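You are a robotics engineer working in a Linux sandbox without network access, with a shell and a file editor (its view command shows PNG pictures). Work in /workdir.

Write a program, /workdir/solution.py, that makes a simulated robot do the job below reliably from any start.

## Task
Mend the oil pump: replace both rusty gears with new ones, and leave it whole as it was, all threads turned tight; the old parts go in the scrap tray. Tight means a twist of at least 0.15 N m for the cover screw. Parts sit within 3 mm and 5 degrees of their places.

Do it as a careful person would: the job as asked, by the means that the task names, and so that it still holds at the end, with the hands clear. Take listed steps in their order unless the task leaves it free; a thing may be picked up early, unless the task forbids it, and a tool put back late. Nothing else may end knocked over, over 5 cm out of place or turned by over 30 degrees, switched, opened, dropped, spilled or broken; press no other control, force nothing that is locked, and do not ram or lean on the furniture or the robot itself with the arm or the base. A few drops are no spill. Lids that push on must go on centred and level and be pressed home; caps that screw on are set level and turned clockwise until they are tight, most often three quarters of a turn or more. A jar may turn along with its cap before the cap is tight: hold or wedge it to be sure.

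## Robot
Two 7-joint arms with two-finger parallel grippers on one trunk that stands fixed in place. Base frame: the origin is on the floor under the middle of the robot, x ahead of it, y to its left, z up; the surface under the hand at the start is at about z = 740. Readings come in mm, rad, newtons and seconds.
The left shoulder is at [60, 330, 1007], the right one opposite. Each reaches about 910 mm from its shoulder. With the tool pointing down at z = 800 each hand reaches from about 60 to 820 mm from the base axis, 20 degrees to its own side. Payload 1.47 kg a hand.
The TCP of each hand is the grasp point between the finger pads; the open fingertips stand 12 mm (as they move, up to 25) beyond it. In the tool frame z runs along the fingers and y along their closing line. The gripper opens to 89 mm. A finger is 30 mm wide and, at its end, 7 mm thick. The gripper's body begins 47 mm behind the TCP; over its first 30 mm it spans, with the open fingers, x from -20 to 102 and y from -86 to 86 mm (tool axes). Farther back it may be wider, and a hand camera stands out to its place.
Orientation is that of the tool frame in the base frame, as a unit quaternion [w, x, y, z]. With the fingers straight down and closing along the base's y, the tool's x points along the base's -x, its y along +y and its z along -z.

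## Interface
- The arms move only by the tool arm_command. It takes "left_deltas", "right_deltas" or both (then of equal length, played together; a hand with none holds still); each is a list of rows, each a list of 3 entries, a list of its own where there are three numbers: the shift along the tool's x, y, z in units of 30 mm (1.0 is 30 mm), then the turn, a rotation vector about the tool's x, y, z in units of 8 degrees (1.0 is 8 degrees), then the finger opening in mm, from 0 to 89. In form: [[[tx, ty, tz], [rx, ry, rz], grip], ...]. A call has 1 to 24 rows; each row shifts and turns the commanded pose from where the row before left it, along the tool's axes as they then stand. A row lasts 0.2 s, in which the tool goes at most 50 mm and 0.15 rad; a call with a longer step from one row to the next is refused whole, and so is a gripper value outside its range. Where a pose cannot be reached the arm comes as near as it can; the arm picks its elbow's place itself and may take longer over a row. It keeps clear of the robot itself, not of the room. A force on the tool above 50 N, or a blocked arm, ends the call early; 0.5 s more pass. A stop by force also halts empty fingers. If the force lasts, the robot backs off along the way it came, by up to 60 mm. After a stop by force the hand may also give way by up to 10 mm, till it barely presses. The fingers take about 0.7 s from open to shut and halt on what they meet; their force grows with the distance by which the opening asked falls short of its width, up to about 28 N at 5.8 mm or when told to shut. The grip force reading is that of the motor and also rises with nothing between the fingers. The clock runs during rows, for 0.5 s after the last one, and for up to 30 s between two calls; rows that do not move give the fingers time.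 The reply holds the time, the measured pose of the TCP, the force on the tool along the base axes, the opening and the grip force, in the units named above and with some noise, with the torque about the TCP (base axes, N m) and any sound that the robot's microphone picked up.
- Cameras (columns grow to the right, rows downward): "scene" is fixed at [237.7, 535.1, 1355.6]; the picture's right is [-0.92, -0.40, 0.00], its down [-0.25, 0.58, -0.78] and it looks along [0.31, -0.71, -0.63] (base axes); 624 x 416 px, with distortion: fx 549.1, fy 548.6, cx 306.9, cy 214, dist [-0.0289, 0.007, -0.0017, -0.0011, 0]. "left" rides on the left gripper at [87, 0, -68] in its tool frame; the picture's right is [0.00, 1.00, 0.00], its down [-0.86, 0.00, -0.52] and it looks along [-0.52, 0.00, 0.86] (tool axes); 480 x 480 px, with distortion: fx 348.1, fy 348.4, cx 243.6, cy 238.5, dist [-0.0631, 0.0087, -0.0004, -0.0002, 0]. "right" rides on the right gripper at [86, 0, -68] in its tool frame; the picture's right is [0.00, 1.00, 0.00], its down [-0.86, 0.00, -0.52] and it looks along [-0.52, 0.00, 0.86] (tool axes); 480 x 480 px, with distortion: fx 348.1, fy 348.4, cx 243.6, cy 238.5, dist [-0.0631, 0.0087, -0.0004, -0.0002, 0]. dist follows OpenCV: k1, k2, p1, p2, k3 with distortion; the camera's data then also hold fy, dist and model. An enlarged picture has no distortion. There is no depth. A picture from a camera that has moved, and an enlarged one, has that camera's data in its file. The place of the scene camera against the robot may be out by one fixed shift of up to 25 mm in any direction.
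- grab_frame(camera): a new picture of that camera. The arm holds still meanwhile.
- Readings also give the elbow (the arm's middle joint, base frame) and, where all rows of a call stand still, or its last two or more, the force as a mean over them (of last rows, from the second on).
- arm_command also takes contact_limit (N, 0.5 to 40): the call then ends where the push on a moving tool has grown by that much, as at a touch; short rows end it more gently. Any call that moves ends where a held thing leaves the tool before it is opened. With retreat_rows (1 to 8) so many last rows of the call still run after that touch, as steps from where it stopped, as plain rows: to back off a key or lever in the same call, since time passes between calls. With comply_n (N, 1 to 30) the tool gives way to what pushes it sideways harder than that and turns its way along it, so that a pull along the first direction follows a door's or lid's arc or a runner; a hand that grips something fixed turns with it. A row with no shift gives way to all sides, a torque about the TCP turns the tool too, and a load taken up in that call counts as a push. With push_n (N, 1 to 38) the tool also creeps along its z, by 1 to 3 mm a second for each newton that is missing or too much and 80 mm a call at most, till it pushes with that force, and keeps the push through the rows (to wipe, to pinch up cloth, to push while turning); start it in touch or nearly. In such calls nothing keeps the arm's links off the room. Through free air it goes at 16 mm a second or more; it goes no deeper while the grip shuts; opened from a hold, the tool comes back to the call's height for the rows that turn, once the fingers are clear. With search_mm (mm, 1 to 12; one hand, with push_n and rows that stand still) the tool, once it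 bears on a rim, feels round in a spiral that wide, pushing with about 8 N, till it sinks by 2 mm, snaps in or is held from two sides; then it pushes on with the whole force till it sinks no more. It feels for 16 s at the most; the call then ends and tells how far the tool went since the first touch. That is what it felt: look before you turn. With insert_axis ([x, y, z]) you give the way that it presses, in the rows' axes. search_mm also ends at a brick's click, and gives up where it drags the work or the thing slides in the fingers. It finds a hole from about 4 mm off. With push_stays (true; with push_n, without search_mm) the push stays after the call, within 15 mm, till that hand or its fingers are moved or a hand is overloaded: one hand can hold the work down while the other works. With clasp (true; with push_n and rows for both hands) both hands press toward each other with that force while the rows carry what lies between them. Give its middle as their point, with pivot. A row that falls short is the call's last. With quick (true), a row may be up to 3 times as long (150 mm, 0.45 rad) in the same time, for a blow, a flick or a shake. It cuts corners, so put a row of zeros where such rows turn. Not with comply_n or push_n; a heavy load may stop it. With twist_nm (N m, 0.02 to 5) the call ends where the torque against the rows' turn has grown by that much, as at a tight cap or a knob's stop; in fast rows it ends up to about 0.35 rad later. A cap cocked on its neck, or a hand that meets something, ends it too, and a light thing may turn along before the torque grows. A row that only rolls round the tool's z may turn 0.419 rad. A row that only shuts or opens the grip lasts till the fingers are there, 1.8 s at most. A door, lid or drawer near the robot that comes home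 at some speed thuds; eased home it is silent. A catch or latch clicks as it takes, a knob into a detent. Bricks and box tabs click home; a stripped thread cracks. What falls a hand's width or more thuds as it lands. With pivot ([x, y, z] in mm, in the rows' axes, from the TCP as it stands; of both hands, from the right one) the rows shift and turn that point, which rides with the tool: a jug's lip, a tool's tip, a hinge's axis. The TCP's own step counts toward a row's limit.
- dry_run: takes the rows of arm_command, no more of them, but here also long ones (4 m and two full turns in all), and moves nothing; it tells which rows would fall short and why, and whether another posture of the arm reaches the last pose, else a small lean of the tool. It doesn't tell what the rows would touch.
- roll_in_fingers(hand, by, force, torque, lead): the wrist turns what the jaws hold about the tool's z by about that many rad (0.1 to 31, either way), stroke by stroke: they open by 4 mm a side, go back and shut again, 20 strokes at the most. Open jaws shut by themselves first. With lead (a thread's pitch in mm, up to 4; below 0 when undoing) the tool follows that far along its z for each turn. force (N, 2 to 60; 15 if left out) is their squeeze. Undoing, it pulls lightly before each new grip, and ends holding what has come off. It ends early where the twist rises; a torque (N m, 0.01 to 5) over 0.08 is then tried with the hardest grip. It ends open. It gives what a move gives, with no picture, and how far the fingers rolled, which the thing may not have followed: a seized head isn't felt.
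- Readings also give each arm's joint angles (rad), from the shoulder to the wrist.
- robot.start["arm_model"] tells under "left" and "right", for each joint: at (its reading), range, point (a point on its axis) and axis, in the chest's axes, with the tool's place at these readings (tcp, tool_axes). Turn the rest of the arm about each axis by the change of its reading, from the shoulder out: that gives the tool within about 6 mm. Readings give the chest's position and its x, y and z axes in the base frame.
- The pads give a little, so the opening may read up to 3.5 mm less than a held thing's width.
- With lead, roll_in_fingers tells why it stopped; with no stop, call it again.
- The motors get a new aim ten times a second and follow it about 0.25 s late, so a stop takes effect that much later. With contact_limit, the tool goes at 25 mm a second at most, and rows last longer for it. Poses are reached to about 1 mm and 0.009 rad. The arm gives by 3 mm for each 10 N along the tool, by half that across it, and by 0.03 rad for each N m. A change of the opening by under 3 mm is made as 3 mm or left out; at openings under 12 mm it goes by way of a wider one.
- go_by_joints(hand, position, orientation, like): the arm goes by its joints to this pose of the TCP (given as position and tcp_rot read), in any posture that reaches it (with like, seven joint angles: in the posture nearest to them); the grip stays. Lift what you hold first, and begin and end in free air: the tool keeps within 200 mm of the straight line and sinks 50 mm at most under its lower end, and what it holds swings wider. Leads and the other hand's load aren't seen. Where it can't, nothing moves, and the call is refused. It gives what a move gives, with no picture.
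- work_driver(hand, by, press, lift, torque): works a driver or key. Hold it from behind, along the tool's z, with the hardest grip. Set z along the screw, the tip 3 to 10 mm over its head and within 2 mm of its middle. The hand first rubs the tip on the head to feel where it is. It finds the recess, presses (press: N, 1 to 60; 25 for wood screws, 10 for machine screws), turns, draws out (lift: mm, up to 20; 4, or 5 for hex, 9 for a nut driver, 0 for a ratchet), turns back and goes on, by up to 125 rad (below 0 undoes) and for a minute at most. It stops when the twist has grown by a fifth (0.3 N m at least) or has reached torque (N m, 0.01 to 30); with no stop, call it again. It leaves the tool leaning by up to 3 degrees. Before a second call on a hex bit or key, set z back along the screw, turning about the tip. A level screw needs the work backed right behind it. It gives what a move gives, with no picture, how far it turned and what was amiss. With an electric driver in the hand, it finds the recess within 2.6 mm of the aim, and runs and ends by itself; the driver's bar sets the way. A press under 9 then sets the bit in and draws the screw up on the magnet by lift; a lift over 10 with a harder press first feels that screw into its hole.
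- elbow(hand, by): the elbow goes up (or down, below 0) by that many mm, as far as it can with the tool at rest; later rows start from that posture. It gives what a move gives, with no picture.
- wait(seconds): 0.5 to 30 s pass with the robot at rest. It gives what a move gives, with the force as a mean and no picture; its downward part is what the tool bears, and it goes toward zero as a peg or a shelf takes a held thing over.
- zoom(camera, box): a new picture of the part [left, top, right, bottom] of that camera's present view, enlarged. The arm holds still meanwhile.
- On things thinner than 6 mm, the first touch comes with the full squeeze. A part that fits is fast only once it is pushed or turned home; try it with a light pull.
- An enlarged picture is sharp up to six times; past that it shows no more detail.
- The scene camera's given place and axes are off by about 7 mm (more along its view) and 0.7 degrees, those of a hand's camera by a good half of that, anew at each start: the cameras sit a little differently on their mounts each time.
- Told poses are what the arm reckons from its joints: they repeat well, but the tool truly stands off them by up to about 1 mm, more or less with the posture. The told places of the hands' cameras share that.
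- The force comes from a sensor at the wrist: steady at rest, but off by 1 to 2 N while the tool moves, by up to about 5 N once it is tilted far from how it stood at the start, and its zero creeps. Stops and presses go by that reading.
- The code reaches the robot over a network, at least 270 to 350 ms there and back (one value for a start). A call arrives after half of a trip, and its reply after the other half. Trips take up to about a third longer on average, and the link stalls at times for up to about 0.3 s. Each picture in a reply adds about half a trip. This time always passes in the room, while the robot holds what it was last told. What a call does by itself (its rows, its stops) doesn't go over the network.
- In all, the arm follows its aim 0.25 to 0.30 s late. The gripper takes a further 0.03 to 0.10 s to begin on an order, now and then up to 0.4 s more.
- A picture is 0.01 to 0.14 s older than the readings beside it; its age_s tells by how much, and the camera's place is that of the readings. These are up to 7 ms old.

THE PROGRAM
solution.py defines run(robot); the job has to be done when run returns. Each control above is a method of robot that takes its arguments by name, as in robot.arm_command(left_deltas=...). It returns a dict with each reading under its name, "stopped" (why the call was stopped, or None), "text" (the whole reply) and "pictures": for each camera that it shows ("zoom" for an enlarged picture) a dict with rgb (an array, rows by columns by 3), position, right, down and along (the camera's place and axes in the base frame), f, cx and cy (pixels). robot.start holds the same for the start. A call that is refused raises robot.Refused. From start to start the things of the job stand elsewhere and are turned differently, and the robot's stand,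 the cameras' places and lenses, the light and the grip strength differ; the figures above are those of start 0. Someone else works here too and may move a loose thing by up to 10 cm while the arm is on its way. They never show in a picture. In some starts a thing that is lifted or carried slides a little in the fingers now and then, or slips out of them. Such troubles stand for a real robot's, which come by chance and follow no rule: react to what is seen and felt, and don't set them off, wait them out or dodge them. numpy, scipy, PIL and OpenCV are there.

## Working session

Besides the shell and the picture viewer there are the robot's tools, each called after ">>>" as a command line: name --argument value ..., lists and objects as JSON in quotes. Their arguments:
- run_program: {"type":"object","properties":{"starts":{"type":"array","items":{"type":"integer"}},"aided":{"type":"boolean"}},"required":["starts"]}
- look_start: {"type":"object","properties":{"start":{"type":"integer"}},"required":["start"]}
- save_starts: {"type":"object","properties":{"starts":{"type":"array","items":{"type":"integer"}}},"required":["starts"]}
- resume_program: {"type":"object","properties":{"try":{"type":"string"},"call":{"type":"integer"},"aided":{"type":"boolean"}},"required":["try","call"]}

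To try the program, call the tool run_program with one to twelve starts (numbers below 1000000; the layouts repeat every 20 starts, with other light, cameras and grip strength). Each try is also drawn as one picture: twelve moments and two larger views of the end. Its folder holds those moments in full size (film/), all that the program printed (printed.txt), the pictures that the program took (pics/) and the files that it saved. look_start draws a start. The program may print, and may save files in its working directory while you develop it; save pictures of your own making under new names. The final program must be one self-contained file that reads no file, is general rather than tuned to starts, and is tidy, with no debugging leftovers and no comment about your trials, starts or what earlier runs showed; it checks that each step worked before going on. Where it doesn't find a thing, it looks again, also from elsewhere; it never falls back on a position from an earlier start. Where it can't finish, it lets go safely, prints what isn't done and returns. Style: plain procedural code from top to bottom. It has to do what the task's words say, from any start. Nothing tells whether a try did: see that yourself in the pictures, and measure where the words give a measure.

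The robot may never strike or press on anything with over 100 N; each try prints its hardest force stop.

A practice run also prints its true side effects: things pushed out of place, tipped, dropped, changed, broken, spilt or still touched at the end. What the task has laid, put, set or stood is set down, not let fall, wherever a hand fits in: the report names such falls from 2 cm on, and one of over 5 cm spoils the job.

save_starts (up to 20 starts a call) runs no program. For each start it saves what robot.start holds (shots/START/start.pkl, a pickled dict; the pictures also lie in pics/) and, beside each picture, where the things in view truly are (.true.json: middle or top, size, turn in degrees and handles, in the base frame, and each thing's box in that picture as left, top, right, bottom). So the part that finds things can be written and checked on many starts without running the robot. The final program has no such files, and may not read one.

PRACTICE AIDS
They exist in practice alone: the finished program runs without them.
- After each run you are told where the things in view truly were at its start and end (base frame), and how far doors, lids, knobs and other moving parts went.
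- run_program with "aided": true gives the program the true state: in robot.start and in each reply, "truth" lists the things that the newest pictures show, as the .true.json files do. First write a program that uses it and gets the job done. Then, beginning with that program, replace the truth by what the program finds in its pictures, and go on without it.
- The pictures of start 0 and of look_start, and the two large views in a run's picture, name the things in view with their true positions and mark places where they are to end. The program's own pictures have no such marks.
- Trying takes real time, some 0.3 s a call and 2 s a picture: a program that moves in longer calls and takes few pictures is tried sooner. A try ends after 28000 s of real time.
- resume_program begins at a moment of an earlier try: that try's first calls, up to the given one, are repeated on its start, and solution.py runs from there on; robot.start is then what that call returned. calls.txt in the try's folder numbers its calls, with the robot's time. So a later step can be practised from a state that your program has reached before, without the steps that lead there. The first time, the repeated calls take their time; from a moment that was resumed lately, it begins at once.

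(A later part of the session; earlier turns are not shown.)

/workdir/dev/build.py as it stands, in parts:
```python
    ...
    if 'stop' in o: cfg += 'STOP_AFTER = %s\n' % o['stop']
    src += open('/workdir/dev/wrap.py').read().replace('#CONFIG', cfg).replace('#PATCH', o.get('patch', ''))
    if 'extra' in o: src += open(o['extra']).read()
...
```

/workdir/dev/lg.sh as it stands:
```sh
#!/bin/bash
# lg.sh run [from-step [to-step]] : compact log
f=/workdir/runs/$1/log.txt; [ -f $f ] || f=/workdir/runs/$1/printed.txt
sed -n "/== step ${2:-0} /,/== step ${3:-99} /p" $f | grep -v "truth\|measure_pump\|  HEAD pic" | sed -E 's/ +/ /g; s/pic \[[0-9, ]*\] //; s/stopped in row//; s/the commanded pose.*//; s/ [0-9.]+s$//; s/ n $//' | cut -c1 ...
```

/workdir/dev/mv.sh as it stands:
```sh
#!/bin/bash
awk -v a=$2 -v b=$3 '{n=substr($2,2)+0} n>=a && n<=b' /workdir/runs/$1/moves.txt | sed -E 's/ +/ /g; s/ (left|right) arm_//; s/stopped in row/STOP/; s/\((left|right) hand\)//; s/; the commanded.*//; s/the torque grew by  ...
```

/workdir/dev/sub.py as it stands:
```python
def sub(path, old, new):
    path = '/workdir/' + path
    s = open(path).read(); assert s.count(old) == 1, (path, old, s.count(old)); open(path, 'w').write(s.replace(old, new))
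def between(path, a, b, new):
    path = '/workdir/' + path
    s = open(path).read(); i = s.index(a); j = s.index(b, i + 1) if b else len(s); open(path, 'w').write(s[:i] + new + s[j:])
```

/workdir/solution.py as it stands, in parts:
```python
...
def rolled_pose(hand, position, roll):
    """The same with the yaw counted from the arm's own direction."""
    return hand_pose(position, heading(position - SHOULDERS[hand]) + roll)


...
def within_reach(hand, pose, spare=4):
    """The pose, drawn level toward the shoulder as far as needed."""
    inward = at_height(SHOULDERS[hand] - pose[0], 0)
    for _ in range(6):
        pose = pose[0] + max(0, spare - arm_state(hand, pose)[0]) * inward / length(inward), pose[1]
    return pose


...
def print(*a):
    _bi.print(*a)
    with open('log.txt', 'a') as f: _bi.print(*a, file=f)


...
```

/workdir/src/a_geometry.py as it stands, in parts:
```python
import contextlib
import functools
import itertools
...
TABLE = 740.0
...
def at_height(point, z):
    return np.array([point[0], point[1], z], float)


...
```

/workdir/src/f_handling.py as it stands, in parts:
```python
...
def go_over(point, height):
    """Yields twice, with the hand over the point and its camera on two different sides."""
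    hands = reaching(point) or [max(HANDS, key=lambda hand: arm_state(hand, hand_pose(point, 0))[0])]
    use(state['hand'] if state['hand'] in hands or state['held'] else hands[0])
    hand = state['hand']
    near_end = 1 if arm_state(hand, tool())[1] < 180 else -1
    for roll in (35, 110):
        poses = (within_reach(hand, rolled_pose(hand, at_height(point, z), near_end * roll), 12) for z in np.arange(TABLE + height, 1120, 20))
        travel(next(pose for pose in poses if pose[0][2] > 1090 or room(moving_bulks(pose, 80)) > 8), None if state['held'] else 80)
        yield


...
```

View /workdir/runs/048_start141/film.png

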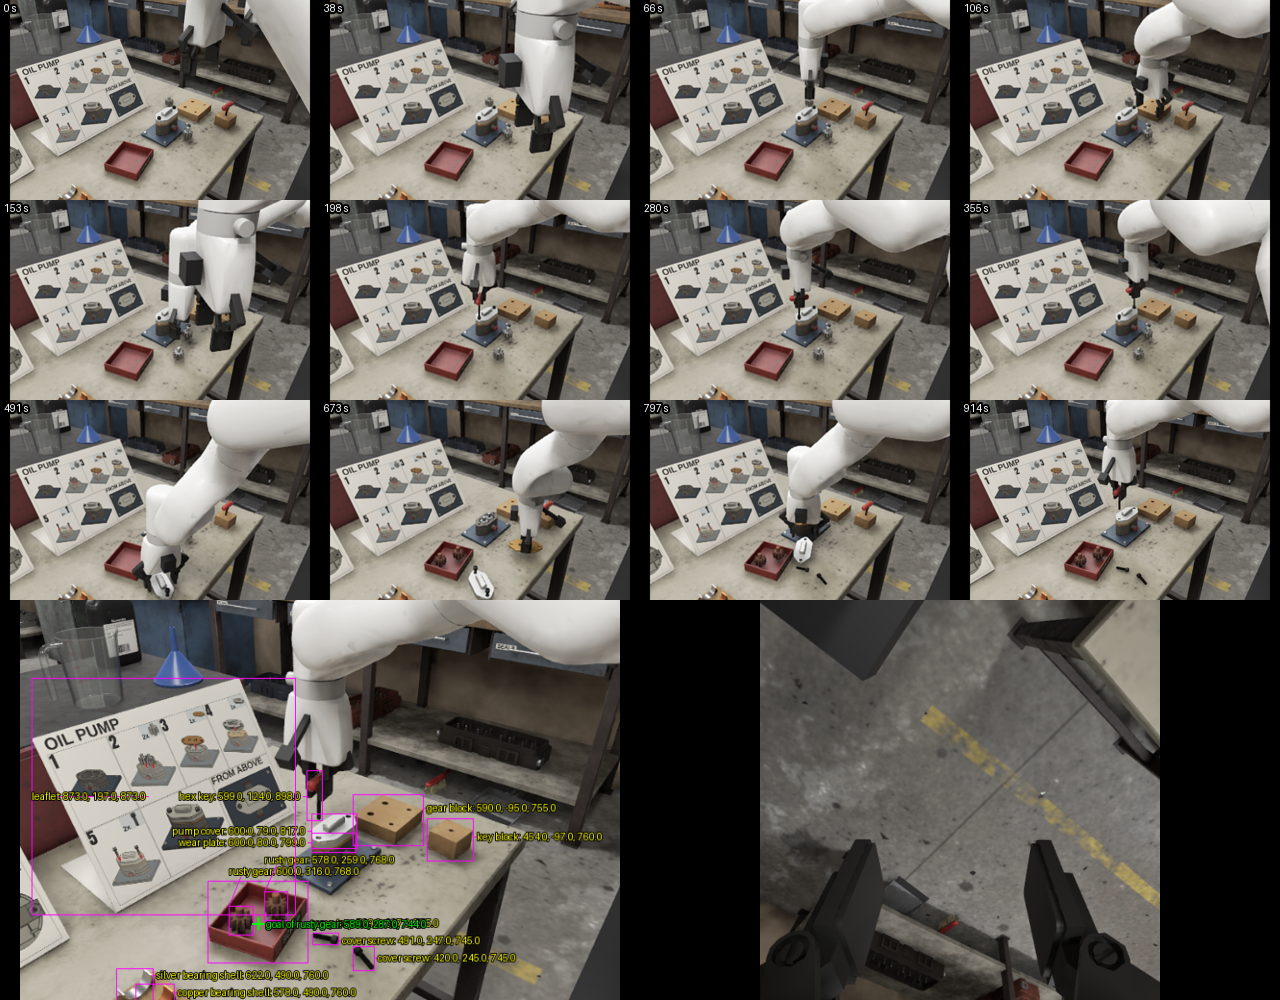

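```bash
cd /workdir && for f in runs/0[34]*/log.txt; do grep -A22 "INJECT cover\|Setback: the cover has left" $f | grep -h "INJECT cover\|note_place cover\|cover is not" | sed -E 's/ +/ /g' | cut -c1-90 | tr '\n' '|' | sed "s#^#$(dirname $f | cut -d/ -f2) #"; [ -n "$(grep 'cover has left' $f)" ] && echo " HEAD-missing: $(grep -c 'head of the screw is not' $f)"; done | cut -c1-300; W=150 dev/mv.sh 048_start141 326 329
```

```text
034_start89  559.7 #241 INJECT cover row 4 of 11 d 78| 576.0 #248 note_place cover [702.9, 161.4, 756.0] yaw 162.4 tilt 37.1 fitted False| 636.8 #264 note_place cover [702.9, 161.6, 755.0] yaw 162.4 tilt 36.8 fitted False| 697.4 #280 note_place cover [702.4, 161.2, 756.1] yaw 161.9 tilt 37.2 fitted 
039_start102  831.0 #382 note_place cover [645.1, -218.3, 740.0] yaw -121.6 tilt 0.0 fitted False| HEAD-missing: 0
048_start141  764.0 #340 note_place cover [531.6, 188.2, 747.5] yaw -61.9 tilt 7.6 fitted False| HEAD-missing: 9
048_start142  562.4 #245 note_place cover [650.4, -19.7, 801.6] yaw -90.1 tilt 0.7 fitted True| HEAD-missing: 0
048_start143  523.1 #225 note_place cover [600.6, 29.5, 801.6] yaw -90.0 tilt 0.7 fitted True| HEAD-missing: 0
048_start144  459.4 #196 note_place cover [550.4, 80.6, 801.8] yaw -89.3 tilt 0.7 fitted True| HEAD-missing: 0
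048_start145  912.7 #431 note_place cover [473.5, -75.7, 740.0] yaw -118.8 tilt 0.0 fitted False| HEAD-missing: 0
048_start146  561.4 #260 note_place cover [649.4, -70.7, 801.8] yaw -90.0 tilt 0.5 fitted True|1097.6 #531 note_place cover [649.3, -70.2, 802.1] yaw -90.8 tilt 0.5 fitted True| HEAD-missing: 0
048_start147  968.0 #421 note_place cover [477.4, -90.3, 740.0] yaw -62.4 tilt 0.0 fitted False| HEAD-missing: 0
048_start148  669.7 #303 note_place cover [480.7, 21.5, 740.0] yaw -32.6 tilt 0.0 fitted False| HEAD-missing: 0
048_start149  808.2 #376 note_place cover [673.6, 211.8, 740.0] yaw -58.7 tilt 0.0 fitted False| HEAD-missing: 0
048_start151  775.1 #375 note_place cover [650.4, 30.9, 801.6] yaw -89.7 tilt 0.3 fitted True| HEAD-missing: 0
048_start153  538.5 #228 note_place cover [599.4, -70.3, 801.3] yaw -89.6 tilt 0.8 fitted True| HEAD-missing: 0
 738.0 #326 rows 1 p [452.4,303.6,766.2] roll 153.7 lean 0.2 F [0.4,-0.1,0.4] T [0.02,0.03,0.02] w 53.9 gf 28 j [3,9,1,145,0,25,-26] bend 25 | | 
 740.4 #327 rows 1 {'cl': 10} p [452.4,303.6,801.7] roll 153.7 lean 0.2 F [0.2,-0.5,-2.7] T [0.08,0.02,0.01] w 53.9 gf 28 j [3,3,1,145,0,32,-26] bend 
 743.4 #328 rows 13 p [565.0,135.6,873.9] roll 125.8 lean 0.2 F [0.1,0.3,-0.5] T [-0.03,0.0,0.02] w 0.0 gf 11 j [15,19,7,108,-3,53,-52] bend 52 | STOP
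 747.4 #329 rows 15 p [565.1,135.5,999.9] roll 35.1 lean 0.2 F [0.1,-0.5,-0.1] T [0.07,0.01,0.01] w 79.5 gf 0 j [6,13,17,96,-4,72,-142] bend 71 | | 
```

```bash
cd /workdir && for s in 142 145 149; do echo "## $s"; grep -B9 -A4 "the key does not go in" runs/048_start$s/log.txt | grep -v "truth\|measure_pump\|  HEAD pic\|next_bite True" | sed -E 's/ +/ /g; s/pic \[[0-9, ]*\] //' | cut -c1-160; done
```

```text
## 142
 220.7 #110 == step 10 undo_screw (-1,) real 322
 227.0 #114 measure_hold KEY share 0.70 [651.8, 25.1, 829.9] yaw 105.2 tilt 1.5 n [1.09, -0.21, 25.4, -0.08, -1.4, 0.91] 2.0s
 227.0 #114 sight_screw rise 0.2 roll 90 hold [-0.1 -0.1 94.5]
 284.1 #143 press_home key calls 29 off [-0.6 -2.4 31.3] tip [-0.6 -2.6 31.3] lean 0.0 F [ 0. -0.3 -0.5]
Setback: the key does not go in.
 289.8 #146 measure_hold KEY share 0.74 [530.3, -266.0, 794.4] yaw -118.5 tilt 0.7 n [-1.16, 0.25, 1.88, 0.38, 0.91, -0.6] 0.1s
 289.8 #146 measure_loose key block KEY_BLOCK share 0.83 [535.0, -264.6, 739.4] yaw -119.1 tilt 0.0 n 0.0s
## 145
 951.3 #452 == step 23 tighten_screw (-1,) real 1504
 956.2 #456 measure_hold KEY share 0.49 [645.3, 28.3, 838.2] yaw -28.3 tilt 2.3 n [7.91, 0.19, 17.57, 0.08, -2.12, -0.84] 5.3s
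 956.2 #456 sight_screw rise 6.5 roll 307 hold [-1.4 -0.6 73.7]
1012.1 #485 press_home key calls 29 off [ 0.5 -0.7 49.3] tip [ 0.4 -0.7 49.3] lean 0.0 F [-0.4 0.2 0.1]
Setback: the key does not go in.
1014.4 #489 measure_hold KEY share 0.49 [647.6, 25.9, 832.8] yaw -28.3 tilt 1.4 n [4.13, 0.38, 23.44, 0.87, -0.64, -1.49] 1.9s
--
1014.4 #489 sight_screw rise 6.6 roll 319 hold [ 2. -1.1 97.1]
1020.5 #491 press_home key calls 2 off [-0.1 -0.3 -3.2] tip [ 0.1 -0.1 -3.2] lean 0.0 F [-1.1 -1.3 6.3]
1031.4 #493 next_bite False [653.3 23.1 922.3] F [-1.9 -3.6 8.6] T -0.01
1038.4 #497 measure_hold KEY share 0.54 [567.5, -198.6, 789.1] yaw -102.5 tilt 3.1 n [-2.9, -0.33, 7.03, 0.01, 2.73, 0.07] 0.9s
1038.4 #497 measure_loose key block KEY_BLOCK share 0.81 [566.8, -201.2, 739.0] yaw -102.7 tilt 0.0 n 0.0s
1087.1 #526 press_home key calls 29 off [ 0.6 -1.6 64.4] tip [ 0.3 -1.9 64.4] lean 2.0 F [-0.3 -0.3 -0.4]
Setback: the key does not go in.
1089.9 #529 measure_hold KEY share 0.57 [566.1, -199.0, 795.1] yaw -102.9 tilt 1.7 n [-0.37, -0.14, 0.88, 0.21, 1.18, 0.34] 0.9s
1089.9 #529 measure_loose key block KEY_BLOCK share 0.82 [566.6, -200.9, 739.0] yaw -102.8 tilt 0.0 n 0.0s
1139.2 #558 press_home key calls 29 off [ 0.7 -2.2 63.6] tip [ 0.2 -2.2 63.6] lean 3.1 F [-0.5 -0.3 -0.2]
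Setback: the key does not go in.
1141.9 #561 measure_hold KEY share 0.66 [565.0, -199.9, 796.0] yaw -103.0 tilt 0.8 n [0.02, 0.12, -0.04, 1.01, -0.13, 0.25] 0.1s
1141.9 #561 measure_loose key block KEY_BLOCK share 0.81 [566.3, -200.6, 739.0] yaw -102.8 tilt 0.0 n 0.0s
## 149
 205.7 #99 == step 10 undo_screw (-1,) real 284
 210.1 #103 measure_hold KEY share 0.57 [592.4, 68.5, 827.5] yaw -129.9 tilt 0.2 n [5.12, -0.03, 26.75, 0.14, -1.36, -0.07] 1.9s
 210.1 #103 sight_screw rise -0.0 roll 84 hold [-1.2 0. 90.4]
 266.9 #132 press_home key calls 29 off [-1.1 -0.7 35.4] tip [-1.3 -0.7 35.4] lean 0.0 F [-0.3 -0.2 -0.9]
Setback: the key does not go in.
 271.3 #135 measure_hold KEY share 0.70 [413.8, -157.0, 786.8] yaw -118.8 tilt 8.8 n [-2.36, -0.46, 8.93, -0.57, 9.1, 0.44] 1.1s
 271.3 #135 measure_loose key block KEY_BLOCK share 0.83 [433.7, -132.1, 739.0] yaw -116.3 tilt 0.0 n 0.1s
```

```bash
cd /workdir && W=190 dev/lg.sh 048_start153 16 18 | grep -v "match_resting\|measure_loose"; grep -h "truth" runs/048_start153/log.txt | grep rusty | tail -12 | cut -c1-200
```

```text
 614.8 #255 == step 16 scrap ('old gear 1',) real 994
 625.0 #261 take old gear 1 by right opening 28 w 12.1 lean 0 hold [-0.3 -0. 35.3]
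 630.2 #264 measure_hold GEAR share 0.65 [521.6, 143.5, 813.3] yaw -59.5 tilt 0.6 n [-0.0, -0.29, 0.99, -0.07, 0.2, -0.22]
 630.2 #264 INJECT down old gear 1
Setback: the old gear 1 has left the fingers.
 653.5 #277 match_tumbled gear GEAR share 0.25 [581.6, 149.0, 758.8] yaw 44.6 tilt 103.4 n
 653.5 #277 match_tumbled gear GEAR share 0.23 [472.6, 57.1, 774.3] yaw 9.6 tilt 73.1 n
 653.5 #277 match_tumbled gear GEAR share 0.26 [476.9, 91.9, 797.8] yaw -85.0 tilt 99.1 n
 653.5 #277 match_tumbled gear GEAR share 0.27 [547.1, 73.6, 791.5] yaw -38.1 tilt 126.6 n
 703.2 #289 match_tumbled gear GEAR share 0.18 [342.0, 89.2, 760.9] yaw 121.1 tilt 144.9 n
 727.2 #295 match_tumbled gear GEAR share 0.21 [347.3, -92.8, 759.4] yaw -90.1 tilt 62.7 n
 752.2 #301 match_tumbled gear GEAR share 0.23 [504.5, -51.8, 787.8] yaw -74.8 tilt 60.9 n
Setback: the old gear 1 is not to be seen.
 788.0 #313 seated_gear GEAR_SEATED share 0.24 [596.4, -55.4, 787.4] yaw -67.1 tilt 0.0 n
 788.0 #313 match_tumbled gear GEAR share 0.27 [631.9, -122.4, 770.1] yaw -124.1 tilt 22.3 n
 788.0 #313 match_tumbled gear GEAR share 0.24 [563.3, -6.7, 758.0] yaw 31.0 tilt 104.0 n
 788.0 #313 match_tumbled gear GEAR share 0.28 [607.4, -50.4, 806.2] yaw 22.7 tilt 93.8 n
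 788.0 #313 match_tumbled gear GEAR share 0.33 [575.3, -92.1, 826.2] yaw -63.0 tilt 57.5 n
Setback: the old gear 1 is not to be seen.
 851.2 #332 match_tumbled gear GEAR share 0.54 [533.3, 149.3, 764.8] yaw -122.3 tilt 44.5 n
 851.2 #332 match_tumbled gear GEAR share 0.22 [486.9, 87.9, 790.4] yaw 176.6 tilt 85.6 n
 851.2 #332 match_tumbled gear GEAR share 0.23 [526.9, 149.5, 788.6] yaw 46.5 tilt 73.1 n
 851.2 #332 match_tumbled gear GEAR share 0.21 [482.4, 83.8, 791.9] yaw -91.8 tilt 105.9 n
 851.2 #332 note_place old gear 1 [533.4, 149.3, 761.3] yaw -56.6 tilt 44.5 fitted False
 851.2 #332 == step 17 scrap ('old gear 2',) real 1664
 891.2 #337 INJECT lift old gear 2 26
Setback: the old gear 2 has left the fingers.
 913.7 #350 seated_gear GEAR_SEATED share 0.58 [599.9, -85.5, 787.9] yaw -76.3 tilt 0.0 n
 913.7 #350 seated_gear GEAR_SEATED share 0.17 [597.2, -58.0, 787.4] yaw -90.4 tilt 0.0 n
 913.7 #350 match_tumbled gear GEAR share 0.35 [600.1, -85.3, 783.5] yaw -148.9 tilt 179.6 n
 913.7 #350 match_tumbled gear GEAR share 0.24 [561.1, -8.2, 748.2] yaw 58.0 tilt 84.0 n
 913.7 #350 match_tumbled gear GEAR share 0.27 [601.7, -80.2, 789.0] yaw 157.3 tilt 73.2 n
 913.7 #350 match_tumbled gear GEAR share 0.20 [564.3, -22.8, 789.6] yaw -114.4 tilt 95.4 n
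 913.7 #350 note_place old gear 2 [599.9, -85.5, 787.9] yaw -76.3 tilt 0.0 fitted True
 953.5 #356 take old gear 2 by left opening 28 w 12.1 lean 0 hold [-0.9 0. 36.5]
 957.9 #359 measure_hold GEAR share 0.65 [544.5, 87.2, 813.1] yaw -76.8 tilt 0.1 n [-0.57, 0.03, 0.87, 0.31, 0.1, 0.36]
 963.2 #362 rest_on at [545. 86. 806.] dz -0.2 lean 0
 963.2 #362 == step 18 fit_gear ('new gear 1',) real 1843
 913.7 #350         truth [('rusty gear', [600.0, -85.0, 788.0], -76.0, 0), ('wear plate', [452.0, -13.0, 743.0], -90.0, 0)]
 913.7 #350         truth [('rusty gear', [600.0, -85.0, 788.0], -76.0, 0), ('new gear', [495.0, -97.0, 764.0], -48.0, 0)]
 913.7 #350         truth [('rusty gear', [600.0, -85.0, 788.0], -76.0, 0), ('wear plate', [452.0, -13.0, 743.0], -90.0, 0)]
 913.7 #350         truth [('rusty gear', [600.0, -85.0, 788.0], -76.0, 0), ('new gear', [495.0, -97.0, 764.0], -48.0, 0)]
 913.7 #350         truth [('rusty gear', [600.0, -85.0, 788.0], -76.0, 0), ('new gear', [495.0, -97.0, 764.0], -48.0, 0)]
 913.7 #350         truth [('rusty gear', [600.0, -85.0, 788.0], -76.0, 0), ('new gear', [495.0, -97.0, 764.0], -48.0, 0)]
 913.7 #350         truth [('rusty gear', [600.0, -85.0, 788.0], -76.0, 0), ('wear plate', [452.0, -13.0, 743.0], -90.0, 0)]
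 913.7 #350         truth [('rusty gear', [600.0, -85.0, 788.0], -76.0, 0), ('new gear', [495.0, -97.0, 764.0], -48.0, 0)]
 913.7 #350         truth [('rusty gear', [600.0, -85.0, 788.0], -76.0, 0), ('new gear', [495.0, -97.0, 764.0], -48.0, 0)]
 947.2 #353         truth [('rusty gear', [600.0, -85.0, 788.0], -76.0, 0), ('new gear', [495.0, -97.0, 764.0], -48.0, 0)]
 957.9 #359         truth [('rusty gear', [544.0, 87.0, 813.0], -76.0, 0), ('scrap tray', [533.0, 115.0, 755.0], -104.0, 0)]
 957.9 #359         truth [('scrap tray', [533.0, 115.0, 755.0], -104.0, 0), ('rusty gear', [533.0, 150.0, 765.0], -56.0, 44)]
```

```bash
cd /workdir && cp -r src src_bak_ctx11
python3 dev/build.py final && python3 - <<'EOF'
import ast, re
s = open('/workdir/solution.py').read(); t = ast.parse(s)
names = [n.name for n in t.body if isinstance(n, (ast.FunctionDef, ast.ClassDef))]
for n in t.body:
    if isinstance(n, ast.Assign):
        for x in n.targets: names += [y.id for y in ast.walk(x) if isinstance(y, ast.Name)]
print('unused', [n for n in names if len(re.findall(r'\b%s\b' % n, s)) < 2])
print('dups', {n for n in names if names.count(n) > 1})
print('long', [(i + 1, len(l)) for i, l in enumerate(s.split('\n')) if len(l) > 140])
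EOF
python3 -m pyflakes solution.py 2>&1 | head
```

```text
1790 lines
unused ['run']
dups set()
long [(913, 142)]
python3.13: No module named pyflakes
```

```bash
cd /workdir && sed -n 913p solution.py && cat > /tmp/e3.py <<'EOF'
import sys; sys.path.insert(0,'/workdir/dev')
from sub import *
sub('src/a_geometry.py', "import contextlib\n", '''"""Mends the oil pump: opens it, puts the rusty gears in the scrap tray, fits the new ones and screws it shut again.

Things are found by fitting their edges to the hand cameras' pictures. Lengths are in mm and angles in degrees."""
import contextlib
''')
sub('src/f_handling.py', """    for roll in (35, 110):
        poses = (within_reach(hand, rolled_pose(hand, at_height(point, z), near_end * roll), 12) for z in np.arange(TABLE + height, 1120, 20))
""", """    heights = np.arange(TABLE + height, 1120, 20)
    for roll in (35, 110):
        poses = (within_reach(hand, rolled_pose(hand, at_height(point, z), near_end * roll), 12) for z in heights)
""")
EOF
python3 /tmp/e3.py && python3 dev/build.py final && cp solution.py dev/final_A.py && python3 -c "
import importlib.util
s=importlib.util.spec_from_file_location('s','solution.py'); m=importlib.util.module_from_spec(s); s.loader.exec_module(m); print('ok')" && python3 dev/stub.py 0 1 5
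```

```text
        poses = (within_reach(hand, rolled_pose(hand, at_height(point, z), near_end * roll), 12) for z in np.arange(TABLE + height, 1120, 20))
1794 lines
ok
layout 5    dragged new gear 1
   dragged new gear 1
   dragged new gear 1
The pump is mended.
     sim 396 calls 159 cpu 22
```

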